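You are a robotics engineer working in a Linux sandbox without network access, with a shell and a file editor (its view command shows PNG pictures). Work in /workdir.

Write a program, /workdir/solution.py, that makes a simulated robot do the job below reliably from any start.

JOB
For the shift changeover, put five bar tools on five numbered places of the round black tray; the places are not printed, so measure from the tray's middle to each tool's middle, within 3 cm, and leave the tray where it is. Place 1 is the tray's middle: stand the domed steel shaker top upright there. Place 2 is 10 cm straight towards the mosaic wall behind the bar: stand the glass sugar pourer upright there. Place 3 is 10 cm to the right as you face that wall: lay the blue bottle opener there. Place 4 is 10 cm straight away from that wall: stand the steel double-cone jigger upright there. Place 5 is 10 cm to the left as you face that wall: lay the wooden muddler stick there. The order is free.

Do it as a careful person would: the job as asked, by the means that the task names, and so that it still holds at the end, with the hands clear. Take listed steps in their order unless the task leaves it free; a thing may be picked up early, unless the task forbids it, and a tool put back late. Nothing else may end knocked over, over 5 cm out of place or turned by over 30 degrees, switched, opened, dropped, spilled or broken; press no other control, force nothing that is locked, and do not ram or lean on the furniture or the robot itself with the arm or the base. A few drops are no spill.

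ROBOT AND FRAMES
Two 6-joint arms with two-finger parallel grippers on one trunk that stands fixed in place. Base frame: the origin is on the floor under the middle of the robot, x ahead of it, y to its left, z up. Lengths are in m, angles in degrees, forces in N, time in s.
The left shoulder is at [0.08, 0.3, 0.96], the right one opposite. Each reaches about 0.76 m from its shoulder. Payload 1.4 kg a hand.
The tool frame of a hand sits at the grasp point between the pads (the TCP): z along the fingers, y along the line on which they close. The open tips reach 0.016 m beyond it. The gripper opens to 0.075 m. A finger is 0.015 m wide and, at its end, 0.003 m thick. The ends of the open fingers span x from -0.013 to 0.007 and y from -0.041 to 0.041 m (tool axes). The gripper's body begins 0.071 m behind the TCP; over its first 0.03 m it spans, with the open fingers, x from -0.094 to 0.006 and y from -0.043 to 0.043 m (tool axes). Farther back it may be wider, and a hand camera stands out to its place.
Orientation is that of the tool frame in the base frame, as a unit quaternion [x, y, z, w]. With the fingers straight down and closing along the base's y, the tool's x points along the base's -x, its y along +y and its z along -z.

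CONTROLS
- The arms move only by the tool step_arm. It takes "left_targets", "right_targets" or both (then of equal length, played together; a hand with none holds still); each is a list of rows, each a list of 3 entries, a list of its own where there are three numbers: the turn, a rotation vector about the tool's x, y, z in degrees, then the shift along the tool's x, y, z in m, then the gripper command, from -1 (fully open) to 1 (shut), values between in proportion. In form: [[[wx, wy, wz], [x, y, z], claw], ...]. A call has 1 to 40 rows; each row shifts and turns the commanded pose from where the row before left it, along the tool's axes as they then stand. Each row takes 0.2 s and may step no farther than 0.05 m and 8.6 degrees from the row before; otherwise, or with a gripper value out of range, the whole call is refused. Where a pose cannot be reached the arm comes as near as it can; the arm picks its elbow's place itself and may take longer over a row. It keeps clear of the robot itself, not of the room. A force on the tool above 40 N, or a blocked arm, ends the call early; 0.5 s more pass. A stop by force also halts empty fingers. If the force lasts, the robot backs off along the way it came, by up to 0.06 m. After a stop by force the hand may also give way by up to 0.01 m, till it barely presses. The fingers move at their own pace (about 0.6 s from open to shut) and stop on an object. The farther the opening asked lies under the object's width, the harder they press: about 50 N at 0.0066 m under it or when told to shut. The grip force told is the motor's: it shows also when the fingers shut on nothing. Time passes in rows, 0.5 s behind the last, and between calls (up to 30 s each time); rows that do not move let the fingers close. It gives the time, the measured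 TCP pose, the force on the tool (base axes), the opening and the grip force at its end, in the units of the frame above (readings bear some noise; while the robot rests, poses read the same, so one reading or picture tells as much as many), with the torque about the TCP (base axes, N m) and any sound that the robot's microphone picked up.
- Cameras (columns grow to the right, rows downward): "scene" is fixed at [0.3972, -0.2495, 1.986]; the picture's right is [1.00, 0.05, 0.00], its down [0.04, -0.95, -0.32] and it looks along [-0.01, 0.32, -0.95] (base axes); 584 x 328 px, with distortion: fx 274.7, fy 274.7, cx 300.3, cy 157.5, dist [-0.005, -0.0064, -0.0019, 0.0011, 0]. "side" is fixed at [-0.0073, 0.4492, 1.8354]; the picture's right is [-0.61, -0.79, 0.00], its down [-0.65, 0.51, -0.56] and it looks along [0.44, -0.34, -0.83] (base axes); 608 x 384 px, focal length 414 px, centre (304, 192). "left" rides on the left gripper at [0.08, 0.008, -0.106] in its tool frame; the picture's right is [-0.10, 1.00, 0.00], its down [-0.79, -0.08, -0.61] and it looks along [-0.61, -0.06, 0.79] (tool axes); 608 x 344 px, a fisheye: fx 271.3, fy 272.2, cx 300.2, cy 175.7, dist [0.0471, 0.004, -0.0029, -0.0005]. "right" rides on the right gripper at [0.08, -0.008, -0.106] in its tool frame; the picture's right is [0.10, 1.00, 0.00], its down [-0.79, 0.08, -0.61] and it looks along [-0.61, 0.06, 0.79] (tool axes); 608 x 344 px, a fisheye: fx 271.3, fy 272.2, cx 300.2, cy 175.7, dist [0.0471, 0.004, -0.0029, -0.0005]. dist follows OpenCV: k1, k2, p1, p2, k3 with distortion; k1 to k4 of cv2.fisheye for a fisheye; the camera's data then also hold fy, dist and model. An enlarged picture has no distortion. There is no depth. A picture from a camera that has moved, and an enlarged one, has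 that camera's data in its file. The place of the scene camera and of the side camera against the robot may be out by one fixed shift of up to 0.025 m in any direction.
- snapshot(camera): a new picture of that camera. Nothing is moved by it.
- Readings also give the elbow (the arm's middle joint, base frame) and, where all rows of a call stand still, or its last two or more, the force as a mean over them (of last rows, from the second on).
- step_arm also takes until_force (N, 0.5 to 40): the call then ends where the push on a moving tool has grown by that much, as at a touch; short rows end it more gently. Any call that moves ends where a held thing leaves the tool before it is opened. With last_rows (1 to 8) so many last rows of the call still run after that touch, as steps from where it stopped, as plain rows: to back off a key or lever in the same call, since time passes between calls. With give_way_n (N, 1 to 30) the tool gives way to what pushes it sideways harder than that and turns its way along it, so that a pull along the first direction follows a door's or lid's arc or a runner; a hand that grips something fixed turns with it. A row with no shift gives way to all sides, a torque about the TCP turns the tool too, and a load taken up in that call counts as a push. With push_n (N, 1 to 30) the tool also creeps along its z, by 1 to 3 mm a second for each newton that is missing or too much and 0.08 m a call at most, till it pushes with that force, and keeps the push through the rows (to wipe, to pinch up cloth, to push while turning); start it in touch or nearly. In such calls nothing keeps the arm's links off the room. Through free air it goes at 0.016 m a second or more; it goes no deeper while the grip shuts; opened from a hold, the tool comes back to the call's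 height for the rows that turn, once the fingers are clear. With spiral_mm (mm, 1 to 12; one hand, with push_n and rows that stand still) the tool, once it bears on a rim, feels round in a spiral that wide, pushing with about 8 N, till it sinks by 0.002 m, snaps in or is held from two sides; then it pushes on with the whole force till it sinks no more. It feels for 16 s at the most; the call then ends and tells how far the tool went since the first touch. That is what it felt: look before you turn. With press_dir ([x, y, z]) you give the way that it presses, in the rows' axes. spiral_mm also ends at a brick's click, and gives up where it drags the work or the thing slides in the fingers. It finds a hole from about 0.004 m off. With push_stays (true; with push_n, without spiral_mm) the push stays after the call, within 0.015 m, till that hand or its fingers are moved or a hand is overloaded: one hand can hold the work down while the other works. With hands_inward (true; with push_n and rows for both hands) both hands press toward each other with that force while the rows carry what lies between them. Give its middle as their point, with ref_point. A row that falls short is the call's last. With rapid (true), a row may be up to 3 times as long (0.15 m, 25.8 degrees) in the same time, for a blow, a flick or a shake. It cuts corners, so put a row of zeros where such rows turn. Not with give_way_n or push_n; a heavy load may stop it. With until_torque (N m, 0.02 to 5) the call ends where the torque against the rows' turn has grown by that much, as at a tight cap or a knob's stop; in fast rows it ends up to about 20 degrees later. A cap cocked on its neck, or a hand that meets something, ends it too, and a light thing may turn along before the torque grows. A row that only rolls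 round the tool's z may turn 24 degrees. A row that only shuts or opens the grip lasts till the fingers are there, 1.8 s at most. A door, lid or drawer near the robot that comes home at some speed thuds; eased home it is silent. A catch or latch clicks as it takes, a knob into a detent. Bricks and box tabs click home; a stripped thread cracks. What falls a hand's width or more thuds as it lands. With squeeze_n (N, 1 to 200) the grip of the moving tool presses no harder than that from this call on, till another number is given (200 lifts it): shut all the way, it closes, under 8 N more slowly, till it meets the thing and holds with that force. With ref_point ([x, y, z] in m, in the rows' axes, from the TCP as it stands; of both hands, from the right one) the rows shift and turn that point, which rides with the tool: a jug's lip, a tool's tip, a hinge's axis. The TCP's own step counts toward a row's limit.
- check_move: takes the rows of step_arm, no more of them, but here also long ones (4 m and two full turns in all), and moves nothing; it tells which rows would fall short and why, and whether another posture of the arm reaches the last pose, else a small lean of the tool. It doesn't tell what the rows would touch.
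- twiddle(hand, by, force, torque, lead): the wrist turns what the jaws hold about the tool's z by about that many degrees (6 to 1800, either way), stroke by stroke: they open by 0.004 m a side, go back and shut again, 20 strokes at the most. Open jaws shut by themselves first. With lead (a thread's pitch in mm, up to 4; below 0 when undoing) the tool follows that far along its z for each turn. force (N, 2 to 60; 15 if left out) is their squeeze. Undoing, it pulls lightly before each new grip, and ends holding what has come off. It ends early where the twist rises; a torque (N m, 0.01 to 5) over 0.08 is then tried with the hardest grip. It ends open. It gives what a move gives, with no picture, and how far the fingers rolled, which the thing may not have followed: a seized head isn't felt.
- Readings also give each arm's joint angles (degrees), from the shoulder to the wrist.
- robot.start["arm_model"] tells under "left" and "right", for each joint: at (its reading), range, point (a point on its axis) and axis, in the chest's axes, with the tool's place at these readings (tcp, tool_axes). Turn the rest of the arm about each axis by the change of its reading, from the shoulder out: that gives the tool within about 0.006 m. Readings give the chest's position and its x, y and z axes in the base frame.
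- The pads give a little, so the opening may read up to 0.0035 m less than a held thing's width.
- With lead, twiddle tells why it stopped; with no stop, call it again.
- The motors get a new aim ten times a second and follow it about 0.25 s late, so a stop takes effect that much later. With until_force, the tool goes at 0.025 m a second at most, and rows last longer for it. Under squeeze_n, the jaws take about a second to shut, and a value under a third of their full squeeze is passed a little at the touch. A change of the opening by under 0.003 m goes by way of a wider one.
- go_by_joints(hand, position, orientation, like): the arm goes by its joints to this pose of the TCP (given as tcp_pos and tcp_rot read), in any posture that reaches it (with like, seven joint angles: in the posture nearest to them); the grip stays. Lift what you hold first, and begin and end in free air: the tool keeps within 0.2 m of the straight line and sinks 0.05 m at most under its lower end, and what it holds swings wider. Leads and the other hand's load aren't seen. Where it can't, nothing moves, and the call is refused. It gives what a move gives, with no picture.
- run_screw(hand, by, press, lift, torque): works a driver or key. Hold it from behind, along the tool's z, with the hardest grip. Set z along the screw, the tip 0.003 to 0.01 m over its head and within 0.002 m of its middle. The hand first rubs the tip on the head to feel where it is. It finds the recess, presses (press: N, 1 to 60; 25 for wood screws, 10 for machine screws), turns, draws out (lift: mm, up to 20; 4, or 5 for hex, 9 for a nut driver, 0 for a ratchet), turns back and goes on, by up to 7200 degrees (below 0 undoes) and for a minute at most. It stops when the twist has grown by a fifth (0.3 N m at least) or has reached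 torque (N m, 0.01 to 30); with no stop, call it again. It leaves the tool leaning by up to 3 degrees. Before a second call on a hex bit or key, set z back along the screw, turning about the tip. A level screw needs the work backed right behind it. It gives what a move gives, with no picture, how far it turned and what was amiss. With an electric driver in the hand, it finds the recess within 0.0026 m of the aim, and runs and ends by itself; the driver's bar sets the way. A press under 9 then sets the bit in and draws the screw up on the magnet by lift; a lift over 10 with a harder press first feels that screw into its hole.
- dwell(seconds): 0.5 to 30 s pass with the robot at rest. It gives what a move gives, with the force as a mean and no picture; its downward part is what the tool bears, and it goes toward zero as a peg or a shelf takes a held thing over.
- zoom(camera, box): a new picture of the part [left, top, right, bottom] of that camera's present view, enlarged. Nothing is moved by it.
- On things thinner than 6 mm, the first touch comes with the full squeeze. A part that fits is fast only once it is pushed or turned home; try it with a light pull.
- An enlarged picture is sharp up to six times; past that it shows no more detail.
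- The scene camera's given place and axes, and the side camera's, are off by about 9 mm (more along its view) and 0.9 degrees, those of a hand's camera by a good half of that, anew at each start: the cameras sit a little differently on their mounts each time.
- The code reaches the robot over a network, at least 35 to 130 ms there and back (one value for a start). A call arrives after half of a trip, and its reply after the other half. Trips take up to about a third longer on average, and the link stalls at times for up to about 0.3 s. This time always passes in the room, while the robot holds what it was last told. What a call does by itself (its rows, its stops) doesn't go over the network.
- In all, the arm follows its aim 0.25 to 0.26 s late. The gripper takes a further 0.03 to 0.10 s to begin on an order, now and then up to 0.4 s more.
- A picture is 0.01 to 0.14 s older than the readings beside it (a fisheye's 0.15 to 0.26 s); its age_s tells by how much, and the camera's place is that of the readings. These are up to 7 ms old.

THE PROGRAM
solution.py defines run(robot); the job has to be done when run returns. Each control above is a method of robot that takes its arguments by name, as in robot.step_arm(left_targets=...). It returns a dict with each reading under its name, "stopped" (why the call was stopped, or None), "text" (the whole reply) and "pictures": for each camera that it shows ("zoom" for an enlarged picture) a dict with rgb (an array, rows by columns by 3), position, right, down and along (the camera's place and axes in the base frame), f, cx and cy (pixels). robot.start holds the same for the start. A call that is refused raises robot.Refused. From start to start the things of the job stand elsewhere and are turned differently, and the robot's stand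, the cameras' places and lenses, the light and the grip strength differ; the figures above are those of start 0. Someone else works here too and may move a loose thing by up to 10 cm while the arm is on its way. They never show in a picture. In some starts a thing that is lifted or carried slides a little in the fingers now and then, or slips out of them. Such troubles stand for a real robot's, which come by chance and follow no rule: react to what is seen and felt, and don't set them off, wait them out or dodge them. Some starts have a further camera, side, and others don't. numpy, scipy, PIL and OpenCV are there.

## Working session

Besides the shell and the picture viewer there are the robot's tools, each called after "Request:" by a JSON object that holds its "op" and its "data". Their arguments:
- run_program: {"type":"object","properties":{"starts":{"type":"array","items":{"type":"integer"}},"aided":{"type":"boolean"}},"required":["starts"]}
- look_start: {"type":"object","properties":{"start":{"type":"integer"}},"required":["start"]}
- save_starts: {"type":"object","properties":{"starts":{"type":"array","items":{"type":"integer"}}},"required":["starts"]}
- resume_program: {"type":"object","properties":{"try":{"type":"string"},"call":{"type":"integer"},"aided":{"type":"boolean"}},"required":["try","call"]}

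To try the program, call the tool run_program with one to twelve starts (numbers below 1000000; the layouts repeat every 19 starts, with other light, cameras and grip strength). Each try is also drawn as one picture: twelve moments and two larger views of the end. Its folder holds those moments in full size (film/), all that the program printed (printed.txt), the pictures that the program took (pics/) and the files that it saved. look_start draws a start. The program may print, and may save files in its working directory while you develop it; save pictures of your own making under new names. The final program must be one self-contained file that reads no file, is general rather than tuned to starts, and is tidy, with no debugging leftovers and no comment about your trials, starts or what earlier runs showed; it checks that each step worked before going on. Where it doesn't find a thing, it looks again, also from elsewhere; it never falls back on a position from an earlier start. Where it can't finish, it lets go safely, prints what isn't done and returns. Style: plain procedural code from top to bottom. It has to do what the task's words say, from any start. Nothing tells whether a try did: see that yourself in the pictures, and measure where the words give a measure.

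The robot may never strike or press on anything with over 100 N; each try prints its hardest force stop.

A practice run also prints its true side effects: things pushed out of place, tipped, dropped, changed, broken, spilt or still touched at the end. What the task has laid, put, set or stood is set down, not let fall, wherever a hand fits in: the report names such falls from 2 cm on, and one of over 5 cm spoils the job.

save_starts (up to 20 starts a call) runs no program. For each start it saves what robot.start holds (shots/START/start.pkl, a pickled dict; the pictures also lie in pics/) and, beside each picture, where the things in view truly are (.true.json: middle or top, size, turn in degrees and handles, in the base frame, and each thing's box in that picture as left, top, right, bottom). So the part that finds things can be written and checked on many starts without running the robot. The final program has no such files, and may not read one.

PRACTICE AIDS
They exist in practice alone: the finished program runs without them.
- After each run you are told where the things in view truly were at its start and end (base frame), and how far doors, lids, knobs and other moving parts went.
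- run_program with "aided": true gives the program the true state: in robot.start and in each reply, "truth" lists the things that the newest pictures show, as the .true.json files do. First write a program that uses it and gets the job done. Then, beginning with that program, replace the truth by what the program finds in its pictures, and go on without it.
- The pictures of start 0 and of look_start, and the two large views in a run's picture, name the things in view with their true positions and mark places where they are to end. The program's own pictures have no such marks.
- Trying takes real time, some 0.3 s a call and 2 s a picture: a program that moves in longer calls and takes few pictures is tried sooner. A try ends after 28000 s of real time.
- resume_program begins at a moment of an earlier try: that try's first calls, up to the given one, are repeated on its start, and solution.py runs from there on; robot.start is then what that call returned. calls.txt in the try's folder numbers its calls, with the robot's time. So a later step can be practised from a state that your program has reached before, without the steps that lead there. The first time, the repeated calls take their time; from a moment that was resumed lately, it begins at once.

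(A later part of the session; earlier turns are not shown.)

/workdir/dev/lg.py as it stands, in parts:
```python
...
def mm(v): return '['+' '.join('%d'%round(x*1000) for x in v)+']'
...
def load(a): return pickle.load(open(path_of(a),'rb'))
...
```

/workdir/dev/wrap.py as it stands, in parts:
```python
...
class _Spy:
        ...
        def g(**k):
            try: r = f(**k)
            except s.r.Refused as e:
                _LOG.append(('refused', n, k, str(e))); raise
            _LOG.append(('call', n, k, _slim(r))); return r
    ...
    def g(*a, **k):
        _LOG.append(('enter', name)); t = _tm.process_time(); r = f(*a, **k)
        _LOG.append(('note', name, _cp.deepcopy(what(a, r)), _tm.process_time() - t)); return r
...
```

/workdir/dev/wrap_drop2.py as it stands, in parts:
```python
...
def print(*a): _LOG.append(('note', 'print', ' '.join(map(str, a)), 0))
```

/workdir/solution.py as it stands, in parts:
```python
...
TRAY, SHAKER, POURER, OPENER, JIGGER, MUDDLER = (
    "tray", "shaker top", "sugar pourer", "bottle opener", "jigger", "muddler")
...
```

Request:
{"op": "run_program", "data": {"starts": [159,165,167,175], "aided": true}}

```text
start 159: the program ran to its end; ended at 343 s after 190 calls; force stops 0; side effects: none; picture: runs/033_start159/film.png
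truly, at the start (base frame, m): shaker top middle [0.425, -0.195, 0.946], turned 168.0 degrees; round tray middle [0.61, 0.071, 0.912], turned -90.0 degrees; sugar pourer middle [0.641, -0.188, 0.967], turned 122.0 degrees; bottle opener middle [0.476, -0.412, 0.912], turned 0.0 degrees; jigger middle [0.482, 0.442, 0.944], turned 74.0 degrees; muddler middle [0.526, 0.384, 0.914], turned 0.0 degrees
truly, at the end (base frame, m): shaker top middle [0.616, 0.066, 0.95], turned -172.0 degrees; round tray middle [0.61, 0.071, 0.912], turned -90.0 degrees; sugar pourer middle [0.712, 0.072, 0.971], turned 121.0 degrees; bottle opener middle [0.614, -0.028, 0.916], turned -1.0 degrees; jigger middle [0.517, 0.071, 0.948], turned 25.0 degrees; muddler middle [0.611, 0.162, 0.918], turned 0.0 degrees
The shaker top was not met where it was expected; looking for it again.

start 165: the program ran to its end; ended at 277 s after 153 calls; force stops 0; side effects: none; picture: runs/033_start165/film.png
truly, at the start (base frame, m): shaker top middle [0.52, -0.182, 0.946], turned -13.0 degrees; round tray middle [0.572, 0.115, 0.912], turned -90.0 degrees; sugar pourer middle [0.664, -0.169, 0.967], turned 114.0 degrees; bottle opener middle [0.637, -0.271, 0.912], turned 0.0 degrees; jigger middle [0.667, 0.443, 0.944], turned 152.0 degrees; muddler middle [0.651, 0.372, 0.914], turned 0.0 degrees
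truly, at the end (base frame, m): shaker top middle [0.575, 0.114, 0.95], turned 17.0 degrees; round tray middle [0.572, 0.115, 0.912], turned -90.0 degrees; sugar pourer middle [0.678, 0.114, 0.971], turned 174.0 degrees; bottle opener middle [0.57, 0.016, 0.916], turned -1.0 degrees; jigger middle [0.477, 0.116, 0.948], turned 122.0 degrees; muddler middle [0.571, 0.209, 0.918], turned 0.0 degrees

start 167: the program ran to its end; ended at 278 s after 156 calls; force stops 0; side effects: none; picture: runs/033_start167/film.png
truly, at the start (base frame, m): shaker top middle [0.416, -0.194, 0.946], turned 82.0 degrees; round tray middle [0.581, 0.088, 0.912], turned -90.0 degrees; sugar pourer middle [0.528, -0.173, 0.967], turned -127.0 degrees; bottle opener middle [0.56, -0.409, 0.912], turned 0.0 degrees; jigger middle [0.489, 0.549, 0.944], turned 97.0 degrees; muddler middle [0.577, 0.31, 0.914], turned 0.0 degrees
truly, at the end (base frame, m): shaker top middle [0.578, 0.088, 0.95], turned 122.0 degrees; round tray middle [0.581, 0.088, 0.912], turned -90.0 degrees; sugar pourer middle [0.68, 0.085, 0.971], turned -97.0 degrees; bottle opener middle [0.588, -0.01, 0.916], turned 1.0 degrees; jigger middle [0.485, 0.088, 0.948], turned 36.0 degrees; muddler middle [0.587, 0.182, 0.918], turned 0.0 degrees

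start 175: the program ran to its end; ended at 439 s after 224 calls; force stops 0; side effects: none; picture: runs/033_start175/film.png
truly, at the start (base frame, m): shaker top middle [0.458, -0.048, 0.946], turned -98.0 degrees; round tray middle [0.54, 0.275, 0.912], turned -90.0 degrees; sugar pourer middle [0.669, -0.069, 0.967], turned -29.0 degrees; bottle opener middle [0.463, -0.207, 0.912], turned 0.0 degrees; jigger middle [0.545, 0.681, 0.944], turned 86.0 degrees; muddler middle [0.426, 0.575, 0.914], turned 0.0 degrees
truly, at the end (base frame, m): shaker top middle [0.544, 0.271, 0.95], turned -57.0 degrees; round tray middle [0.54, 0.275, 0.912], turned -90.0 degrees; sugar pourer middle [0.645, 0.272, 0.971], turned 5.0 degrees; bottle opener middle [0.548, 0.173, 0.916], turned 1.0 degrees; jigger middle [0.44, 0.278, 0.948], turned 45.0 degrees; muddler middle [0.538, 0.369, 0.918], turned 0.0 degrees
```

```bash
cd /workdir; cp dev/clean_v3.py solution.py; cd dev; cat > og.py <<'E'
"""opener grasps: width when shut, at the end of the carry, hand height"""
from lg import *
rows={}
for f in sorted(glob.glob('/workdir/runs/*/log.pkl')):
    run=f.split('/')[3][:3]
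    if run<'020': continue
    try: L=pickle.load(open(f,'rb'))
    except Exception: continue
    cur=None; last=None; aim=None; w=None
    for e in L:
        if e[0]=='call' and 't' in e[3]: last=e[3]
        if e[0]=='note':
            k,v=e[1],e[2]
            if k=='next_move' and v[0]: cur=v[0]
            if k=='follow': aim=v[2][0]
            if cur and cur['name']==OPENER:
                h=cur['hand']
                if k=='take_hold': w=(last[h+'_gripper_width']*1000,aim[2]*1000-900,last[h+'_finger_force'])
                if k=='carry' and w: rows.setdefault(run,[]).append((*w,last[h+'_gripper_width']*1000,bool(v)))
for run,r in rows.items():
    r=np.array(r,float); ok=r[:,4]>0
    print(run,'n',len(r),'lost',int((~ok).sum()),'width %.1f..%.1f'%(r[:,0].min(),r[:,0].max()),'tcp z %.1f+-%.1f'%(r[:,1].mean(),r[:,1].std()),'grip %.0f'%r[:,2].mean(),'width change %.1f'%abs(r[ok,3]-r[ok,0]).max() if ok.any() else '', 'lost ones:',r[~ok,:2].round(1).tolist())
E
python og.py; diff <(sed -n '/^def look_closely/,/^def report/p' clean_v2.py) <(sed -n '/^def look_closely/,/^def report/p' clean_v3.py); for s in 159 165 167; do grep -c . ../runs/031_start$s/calls.txt; done
```

```text
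029 n 7 lost 2 width 19.6..21.6 tcp z 17.6+-1.2 grip 54 width change 0.0 lost ones: [[19.6, 19.5], [20.0, 17.6]]
030 n 9 lost 0 width 19.1..20.4 tcp z 18.1+-3.3 grip 56 width change 0.3 lost ones: []
033 n 5 lost 0 width 18.9..20.3 tcp z 18.6+-1.3 grip 55 width change 0.2 lost ones: []
10c10
<     return carried_along(move["pick"], name, thing, seen)
---
>     return carried_along(move["pick"], thing, seen)
200
200
203
```

```bash
cd /workdir/dev; cat > og2.py <<'E'
from lg import *
for f in sorted(glob.glob('/workdir/runs/0[23]*/log.pkl')):
    try: L=pickle.load(open(f,'rb'))
    except Exception: continue
    cur=None; T={}; n=0; g=None
    for e in L:
        if e[0]=='call':
            n+=1; r=e[3]
            for t in r.get('truth') or []: T[t['name']]=t
            if 't' in r: last=r
            if r.get('stopped') and 'left the tool' in r['stopped'] and g:
                rows=e[2].get('left_targets') or e[2].get('right_targets')
                if all(x[2]>.99 for x in rows): print(f.split('/')[3],cur['name'],r['stopped'][:20],'of',len(rows),'grasp width %.1f force %.0f'%g[:2],'tcp - middle',g[2])
        if e[0]=='note':
            k,v=e[1],e[2]
            if k=='next_move' and v[0]: cur=v[0]
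            if k=='follow': pos=v[2][0]
            if k=='take_hold': h=cur['hand']; g=(last[h+'_gripper_width']*1000,last[h+'_finger_force'],mm(pos-np.array(T[cur['name']]['centre'])) if cur['name'] in T else '')
E
python og2.py
```

```text
Traceback (most recent call last):
  File "/workdir/dev/og2.py", line 18, in <module>
    if k=='take_hold': h=cur['hand']; g=(last[h+'_gripper_width']*1000,last[h+'_finger_force'],mm(pos-np.array(T[cur['name']]['centre'])) if cur['name'] in T else '')
                         ~~~^^^^^^^^
TypeError: 'NoneType' object is not subscriptable
```

```bash
cd /workdir/dev; sed -i "s/if k=='take_hold':/if k=='take_hold' and cur:/" og2.py; python og2.py
```

```text
029_start143 sugar pourer stopped in row 9 (ri of 18 grasp width 53.9 force 58 tcp - middle [-44 30 12]
029_start143 bottle opener stopped in row 10 (r of 19 grasp width 19.6 force 59 tcp - middle [-22 -1 7]
029_start144 muddler stopped in row 8 (le of 15 grasp width 17.1 force 53 tcp - middle [3 0 6]
029_start147 bottle opener stopped in row 9 (ri of 22 grasp width 20.0 force 50 tcp - middle [-23 1 6]
030_start155 sugar pourer stopped in row 15 (r of 19 grasp width 53.5 force 57 tcp - middle [-3 3 54]
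```

```bash
cd /workdir; cmp solution.py dev/clean_v3.py && echo "clean build in place"; grep -n -i "truth\|open(\|pickle\|debug\|trial\b\|TODO\|start [0-9]" solution.py; diff dev/clean_v2.py solution.py | grep '^>' | grep '#\|"""'
```

```text
clean build in place
> # How many degrees from upright each standing tool's axis is when the tool lies on its side.
> # The greatest tilt from which a standing tool is taken up and stood upright again.
> # The least scores of a thing that is searched for, of one that is surely upright and of one that is looked at closely.
>     """The rotation vector of the least turn from one direction to another."""
>     """The thing as it rests above a spot with this axis, on the tray if that is there and else on the counter."""
>     """Whether a tool that should stand leans, lies or is perched on the tray's rim."""
>     """How far a thing is likely to be turned and shifted, as a spread for adjust."""
>     """The outline score of a thing at each spot of an area, and those spots."""
>     """The middles at which a steel thing with this axis fits best, leaving out the places of the other things."""
>     """Scored poses in which a standing tool is perched on the tray's rim, leans on it or lies."""
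>     """Unless a standing tool shows clearly upright, looks for it in other poses among the scene's new edges."""
>     """The tools that were found and are upset or lie farther than this from their places."""
```

Request:
{"op": "run_program", "data": {"starts": [183,184,185,186,187,188,189,190,191,192,193,194]}}

```text
start 183: the program ran to its end; ended at 288 s after 154 calls; force stops 0; side effects: none; picture: runs/034_start183/film.png
truly, at the start (base frame, m): shaker top middle [0.501, -0.206, 0.946], turned 82.0 degrees; round tray middle [0.559, 0.081, 0.912], turned -90.0 degrees; sugar pourer middle [0.666, -0.278, 0.967], turned 109.0 degrees; bottle opener middle [0.546, -0.358, 0.912], turned 0.0 degrees; jigger middle [0.647, 0.526, 0.944], turned 12.0 degrees; muddler middle [0.494, 0.394, 0.914], turned 0.0 degrees
truly, at the end (base frame, m): shaker top middle [0.567, 0.08, 0.95], turned 112.0 degrees; round tray middle [0.559, 0.081, 0.912], turned -90.0 degrees; sugar pourer middle [0.667, 0.08, 0.971], turned 128.0 degrees; bottle opener middle [0.559, -0.02, 0.916], turned 3.0 degrees; jigger middle [0.456, 0.086, 0.948], turned -38.0 degrees; muddler middle [0.559, 0.174, 0.918], turned 0.0 degrees

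start 184: the program ran to its end; ended at 424 s after 234 calls; force stops 0; side effects: none; picture: runs/034_start184/film.png
truly, at the start (base frame, m): shaker top middle [0.52, -0.182, 0.946], turned -13.0 degrees; round tray middle [0.572, 0.115, 0.912], turned -90.0 degrees; sugar pourer middle [0.664, -0.169, 0.967], turned 114.0 degrees; bottle opener middle [0.637, -0.271, 0.912], turned 0.0 degrees; jigger middle [0.667, 0.443, 0.944], turned 152.0 degrees; muddler middle [0.651, 0.372, 0.914], turned 0.0 degrees
truly, at the end (base frame, m): shaker top middle [0.573, 0.112, 0.95], turned -63.0 degrees; round tray middle [0.572, 0.115, 0.912], turned -90.0 degrees; sugar pourer middle [0.677, 0.113, 0.971], turned 174.0 degrees; bottle opener middle [0.582, 0.016, 0.916], turned 0.0 degrees; jigger middle [0.47, 0.117, 0.948], turned 122.0 degrees; muddler middle [0.571, 0.209, 0.918], turned 0.0 degrees
The shaker top slipped out of the fingers; looking for it again.
The shaker top was not met where it was expected; looking for it again.

start 185: the program ran to its end; ended at 281 s after 155 calls; force stops 0; side effects: none; picture: runs/034_start185/film.png
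truly, at the start (base frame, m): shaker top middle [0.519, -0.158, 0.946], turned 6.0 degrees; round tray middle [0.52, 0.099, 0.912], turned -90.0 degrees; sugar pourer middle [0.674, -0.17, 0.967], turned -56.0 degrees; bottle opener middle [0.612, -0.313, 0.912], turned 0.0 degrees; jigger middle [0.541, 0.52, 0.944], turned 177.0 degrees; muddler middle [0.646, 0.352, 0.914], turned 0.0 degrees
truly, at the end (base frame, m): shaker top middle [0.528, 0.099, 0.95], turned 26.0 degrees; round tray middle [0.52, 0.099, 0.912], turned -90.0 degrees; sugar pourer middle [0.628, 0.097, 0.971], turned -26.0 degrees; bottle opener middle [0.525, -0.002, 0.916], turned -1.0 degrees; jigger middle [0.426, 0.097, 0.948], turned 127.0 degrees; muddler middle [0.517, 0.192, 0.918], turned 0.0 degrees

start 186: the program ran to its end; ended at 287 s after 147 calls; force stops 0; side effects: none; picture: runs/034_start186/film.png
truly, at the start (base frame, m): shaker top middle [0.416, -0.194, 0.946], turned 82.0 degrees; round tray middle [0.581, 0.088, 0.912], turned -90.0 degrees; sugar pourer middle [0.528, -0.173, 0.967], turned -127.0 degrees; bottle opener middle [0.56, -0.409, 0.912], turned 0.0 degrees; jigger middle [0.489, 0.549, 0.944], turned 97.0 degrees; muddler middle [0.577, 0.31, 0.914], turned 0.0 degrees
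truly, at the end (base frame, m): shaker top middle [0.591, 0.084, 0.95], turned 115.0 degrees; round tray middle [0.581, 0.088, 0.912], turned -90.0 degrees; sugar pourer middle [0.683, 0.086, 0.971], turned -98.0 degrees; bottle opener middle [0.587, -0.013, 0.916], turned 0.0 degrees; jigger middle [0.486, 0.093, 0.948], turned 41.0 degrees; muddler middle [0.582, 0.183, 0.918], turned 1.0 degrees

start 187: the program ran to its end; ended at 347 s after 190 calls; force stops 0; side effects: none; picture: runs/034_start187/film.png
truly, at the start (base frame, m): shaker top middle [0.559, -0.339, 0.946], turned -15.0 degrees; round tray middle [0.526, -0.063, 0.912], turned -90.0 degrees; sugar pourer middle [0.68, -0.385, 0.967], turned 120.0 degrees; bottle opener middle [0.51, -0.506, 0.912], turned 0.0 degrees; jigger middle [0.571, 0.346, 0.944], turned -105.0 degrees; muddler middle [0.645, 0.178, 0.914], turned 0.0 degrees
truly, at the end (base frame, m): shaker top middle [0.532, -0.062, 0.95], turned 30.0 degrees; round tray middle [0.526, -0.063, 0.912], turned -90.0 degrees; sugar pourer middle [0.631, -0.063, 0.971], turned 160.0 degrees; bottle opener middle [0.529, -0.162, 0.916], turned 1.0 degrees; jigger middle [0.433, -0.06, 0.948], turned -164.0 degrees; muddler middle [0.53, 0.032, 0.918], turned 0.0 degrees
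The shaker top was not met where it was expected; looking for it again.

start 188: the program ran to its end; ended at 270 s after 141 calls; force stops 0; side effects: none; picture: runs/034_start188/film.png
truly, at the start (base frame, m): shaker top middle [0.42, -0.11, 0.946], turned -90.0 degrees; round tray middle [0.483, 0.123, 0.912], turned -90.0 degrees; sugar pourer middle [0.677, -0.182, 0.967], turned -35.0 degrees; bottle opener middle [0.545, -0.186, 0.912], turned 0.0 degrees; jigger middle [0.501, 0.59, 0.944], turned 116.0 degrees; muddler middle [0.478, 0.368, 0.914], turned 0.0 degrees
truly, at the end (base frame, m): shaker top middle [0.484, 0.122, 0.95], turned -61.0 degrees; round tray middle [0.483, 0.123, 0.912], turned -90.0 degrees; sugar pourer middle [0.589, 0.12, 0.971], turned -5.0 degrees; bottle opener middle [0.49, 0.021, 0.916], turned 0.0 degrees; jigger middle [0.389, 0.122, 0.948], turned 57.0 degrees; muddler middle [0.484, 0.216, 0.918], turned 1.0 degrees

start 189: the program ran to its end; ended at 352 s after 202 calls; force stops 0; side effects: none; picture: runs/034_start189/film.png
truly, at the start (base frame, m): shaker top middle [0.474, -0.104, 0.946], turned 10.0 degrees; round tray middle [0.419, 0.144, 0.912], turned -90.0 degrees; sugar pourer middle [0.694, -0.036, 0.967], turned 76.0 degrees; bottle opener middle [0.563, -0.277, 0.912], turned 0.0 degrees; jigger middle [0.601, 0.516, 0.944], turned 94.0 degrees; muddler middle [0.616, 0.405, 0.914], turned 0.0 degrees
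truly, at the end (base frame, m): shaker top middle [0.428, 0.144, 0.95], turned 33.0 degrees; round tray middle [0.419, 0.144, 0.912], turned -90.0 degrees; sugar pourer middle [0.527, 0.142, 0.971], turned 76.0 degrees; bottle opener middle [0.425, 0.046, 0.916], turned 1.0 degrees; jigger middle [0.325, 0.144, 0.948], turned 44.0 degrees; muddler middle [0.417, 0.237, 0.918], turned 0.0 degrees
The bottle opener slipped out of the fingers; looking for it again.

start 190: the program ran to its end; ended at 275 s after 161 calls; force stops 0; side effects: none; picture: runs/034_start190/film.png
truly, at the start (base frame, m): shaker top middle [0.401, -0.261, 0.946], turned 151.0 degrees; round tray middle [0.527, 0.028, 0.912], turned -90.0 degrees; sugar pourer middle [0.514, -0.212, 0.967], turned 91.0 degrees; bottle opener middle [0.499, -0.364, 0.912], turned 0.0 degrees; jigger middle [0.499, 0.541, 0.944], turned -11.0 degrees; muddler middle [0.521, 0.391, 0.914], turned 0.0 degrees
truly, at the end (base frame, m): shaker top middle [0.534, 0.03, 0.95], turned 172.0 degrees; round tray middle [0.527, 0.028, 0.912], turned -90.0 degrees; sugar pourer middle [0.632, 0.027, 0.971], turned 110.0 degrees; bottle opener middle [0.528, -0.073, 0.916], turned 0.0 degrees; jigger middle [0.43, 0.029, 0.948], turned -70.0 degrees; muddler middle [0.53, 0.119, 0.918], turned 0.0 degrees

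start 191: the program ran to its end; ended at 282 s after 153 calls; force stops 0; side effects: none; picture: runs/034_start191/film.png
truly, at the start (base frame, m): shaker top middle [0.505, -0.155, 0.946], turned -44.0 degrees; round tray middle [0.485, 0.106, 0.912], turned -90.0 degrees; sugar pourer middle [0.734, -0.088, 0.967], turned -174.0 degrees; bottle opener middle [0.529, -0.372, 0.912], turned 0.0 degrees; jigger middle [0.454, 0.34, 0.944], turned 107.0 degrees; muddler middle [0.604, 0.37, 0.914], turned 0.0 degrees
truly, at the end (base frame, m): shaker top middle [0.49, 0.106, 0.95], turned -44.0 degrees; round tray middle [0.485, 0.106, 0.912], turned -90.0 degrees; sugar pourer middle [0.588, 0.104, 0.971], turned -134.0 degrees; bottle opener middle [0.49, 0.008, 0.916], turned 1.0 degrees; jigger middle [0.391, 0.111, 0.948], turned 69.0 degrees; muddler middle [0.488, 0.2, 0.918], turned 0.0 degrees

start 192: the program ran to its end; ended at 281 s after 153 calls; force stops 0; side effects: none; picture: runs/034_start192/film.png
truly, at the start (base frame, m): shaker top middle [0.507, -0.153, 0.946], turned 44.0 degrees; round tray middle [0.476, 0.127, 0.912], turned -90.0 degrees; sugar pourer middle [0.649, -0.229, 0.967], turned -172.0 degrees; bottle opener middle [0.528, -0.409, 0.912], turned 0.0 degrees; jigger middle [0.622, 0.547, 0.944], turned -95.0 degrees; muddler middle [0.561, 0.379, 0.914], turned 0.0 degrees
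truly, at the end (base frame, m): shaker top middle [0.482, 0.131, 0.95], turned 65.0 degrees; round tray middle [0.476, 0.127, 0.912], turned -90.0 degrees; sugar pourer middle [0.582, 0.129, 0.971], turned -142.0 degrees; bottle opener middle [0.483, 0.027, 0.916], turned 1.0 degrees; jigger middle [0.376, 0.128, 0.948], turned -144.0 degrees; muddler middle [0.479, 0.22, 0.918], turned 1.0 degrees

start 193: the program ran to its end; ended at 268 s after 139 calls; force stops 0; side effects: none; picture: runs/034_start193/film.png
truly, at the start (base frame, m): shaker top middle [0.408, -0.197, 0.946], turned -145.0 degrees; round tray middle [0.513, 0.081, 0.912], turned -90.0 degrees; sugar pourer middle [0.649, -0.158, 0.967], turned 103.0 degrees; bottle opener middle [0.485, -0.369, 0.912], turned 0.0 degrees; jigger middle [0.464, 0.424, 0.944], turned 88.0 degrees; muddler middle [0.558, 0.308, 0.914], turned 0.0 degrees
truly, at the end (base frame, m): shaker top middle [0.518, 0.077, 0.95], turned -125.0 degrees; round tray middle [0.513, 0.081, 0.912], turned -90.0 degrees; sugar pourer middle [0.624, 0.082, 0.971], turned 124.0 degrees; bottle opener middle [0.524, -0.019, 0.916], turned 3.0 degrees; jigger middle [0.415, 0.083, 0.948], turned 42.0 degrees; muddler middle [0.512, 0.175, 0.918], turned 1.0 degrees

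start 194: the program ran to its end; ended at 390 s after 204 calls; force stops 0; side effects: none; picture: runs/034_start194/film.png
truly, at the start (base frame, m): shaker top middle [0.458, -0.048, 0.946], turned -98.0 degrees; round tray middle [0.54, 0.275, 0.912], turned -90.0 degrees; sugar pourer middle [0.669, -0.069, 0.967], turned -29.0 degrees; bottle opener middle [0.463, -0.207, 0.912], turned 0.0 degrees; jigger middle [0.545, 0.681, 0.944], turned 86.0 degrees; muddler middle [0.426, 0.575, 0.914], turned 0.0 degrees
truly, at the end (base frame, m): shaker top middle [0.547, 0.272, 0.95], turned -57.0 degrees; round tray middle [0.54, 0.275, 0.912], turned -90.0 degrees; sugar pourer middle [0.643, 0.27, 0.971], turned 2.0 degrees; bottle opener middle [0.547, 0.171, 0.916], turned 2.0 degrees; jigger middle [0.445, 0.279, 0.948], turned 46.0 degrees; muddler middle [0.537, 0.368, 0.918], turned 0.0 degrees
The sugar pourer slipped out of the fingers; looking for it again.
```

View /workdir/runs/034_start194/film.png

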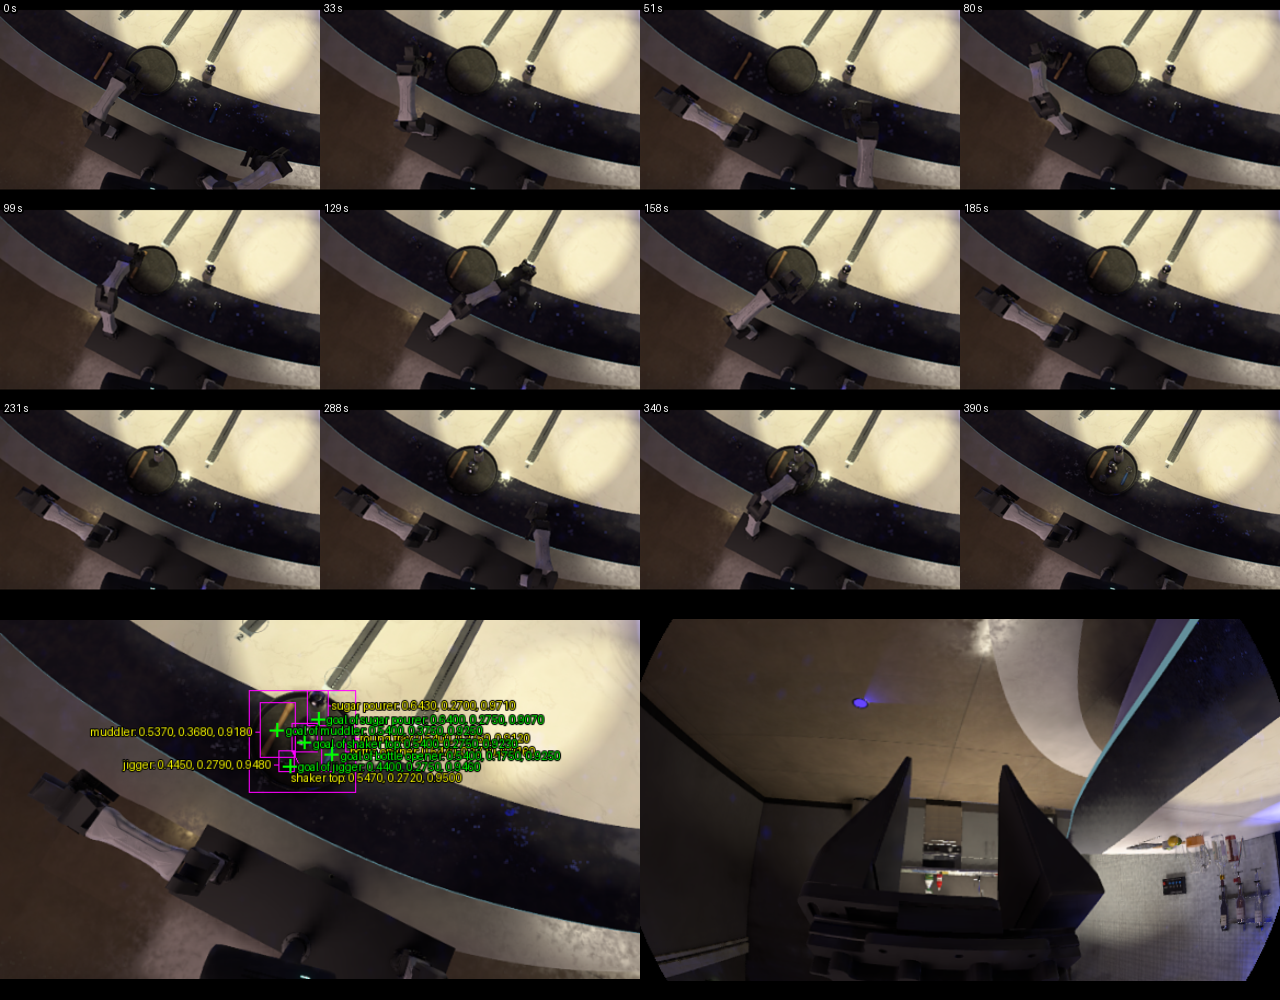

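```bash
cd /workdir; cmp solution.py runs/034_start194/solution.py && cmp solution.py runs/031_start159/solution.py && echo "same file"; F="runs/031_*/printed.txt runs/032_*/printed.txt runs/034_*/printed.txt"; cat $F | sort | uniq -c; grep -l slipped $F | wc -l
```

```text
same file
      1 Not done: the sugar pourer is not upright.
      6 The bottle opener slipped out of the fingers; looking for it again.
      3 The shaker top slipped out of the fingers; looking for it again.
      5 The shaker top was not met where it was expected; looking for it again.
      5 The sugar pourer slipped out of the fingers; looking for it again.
13
```

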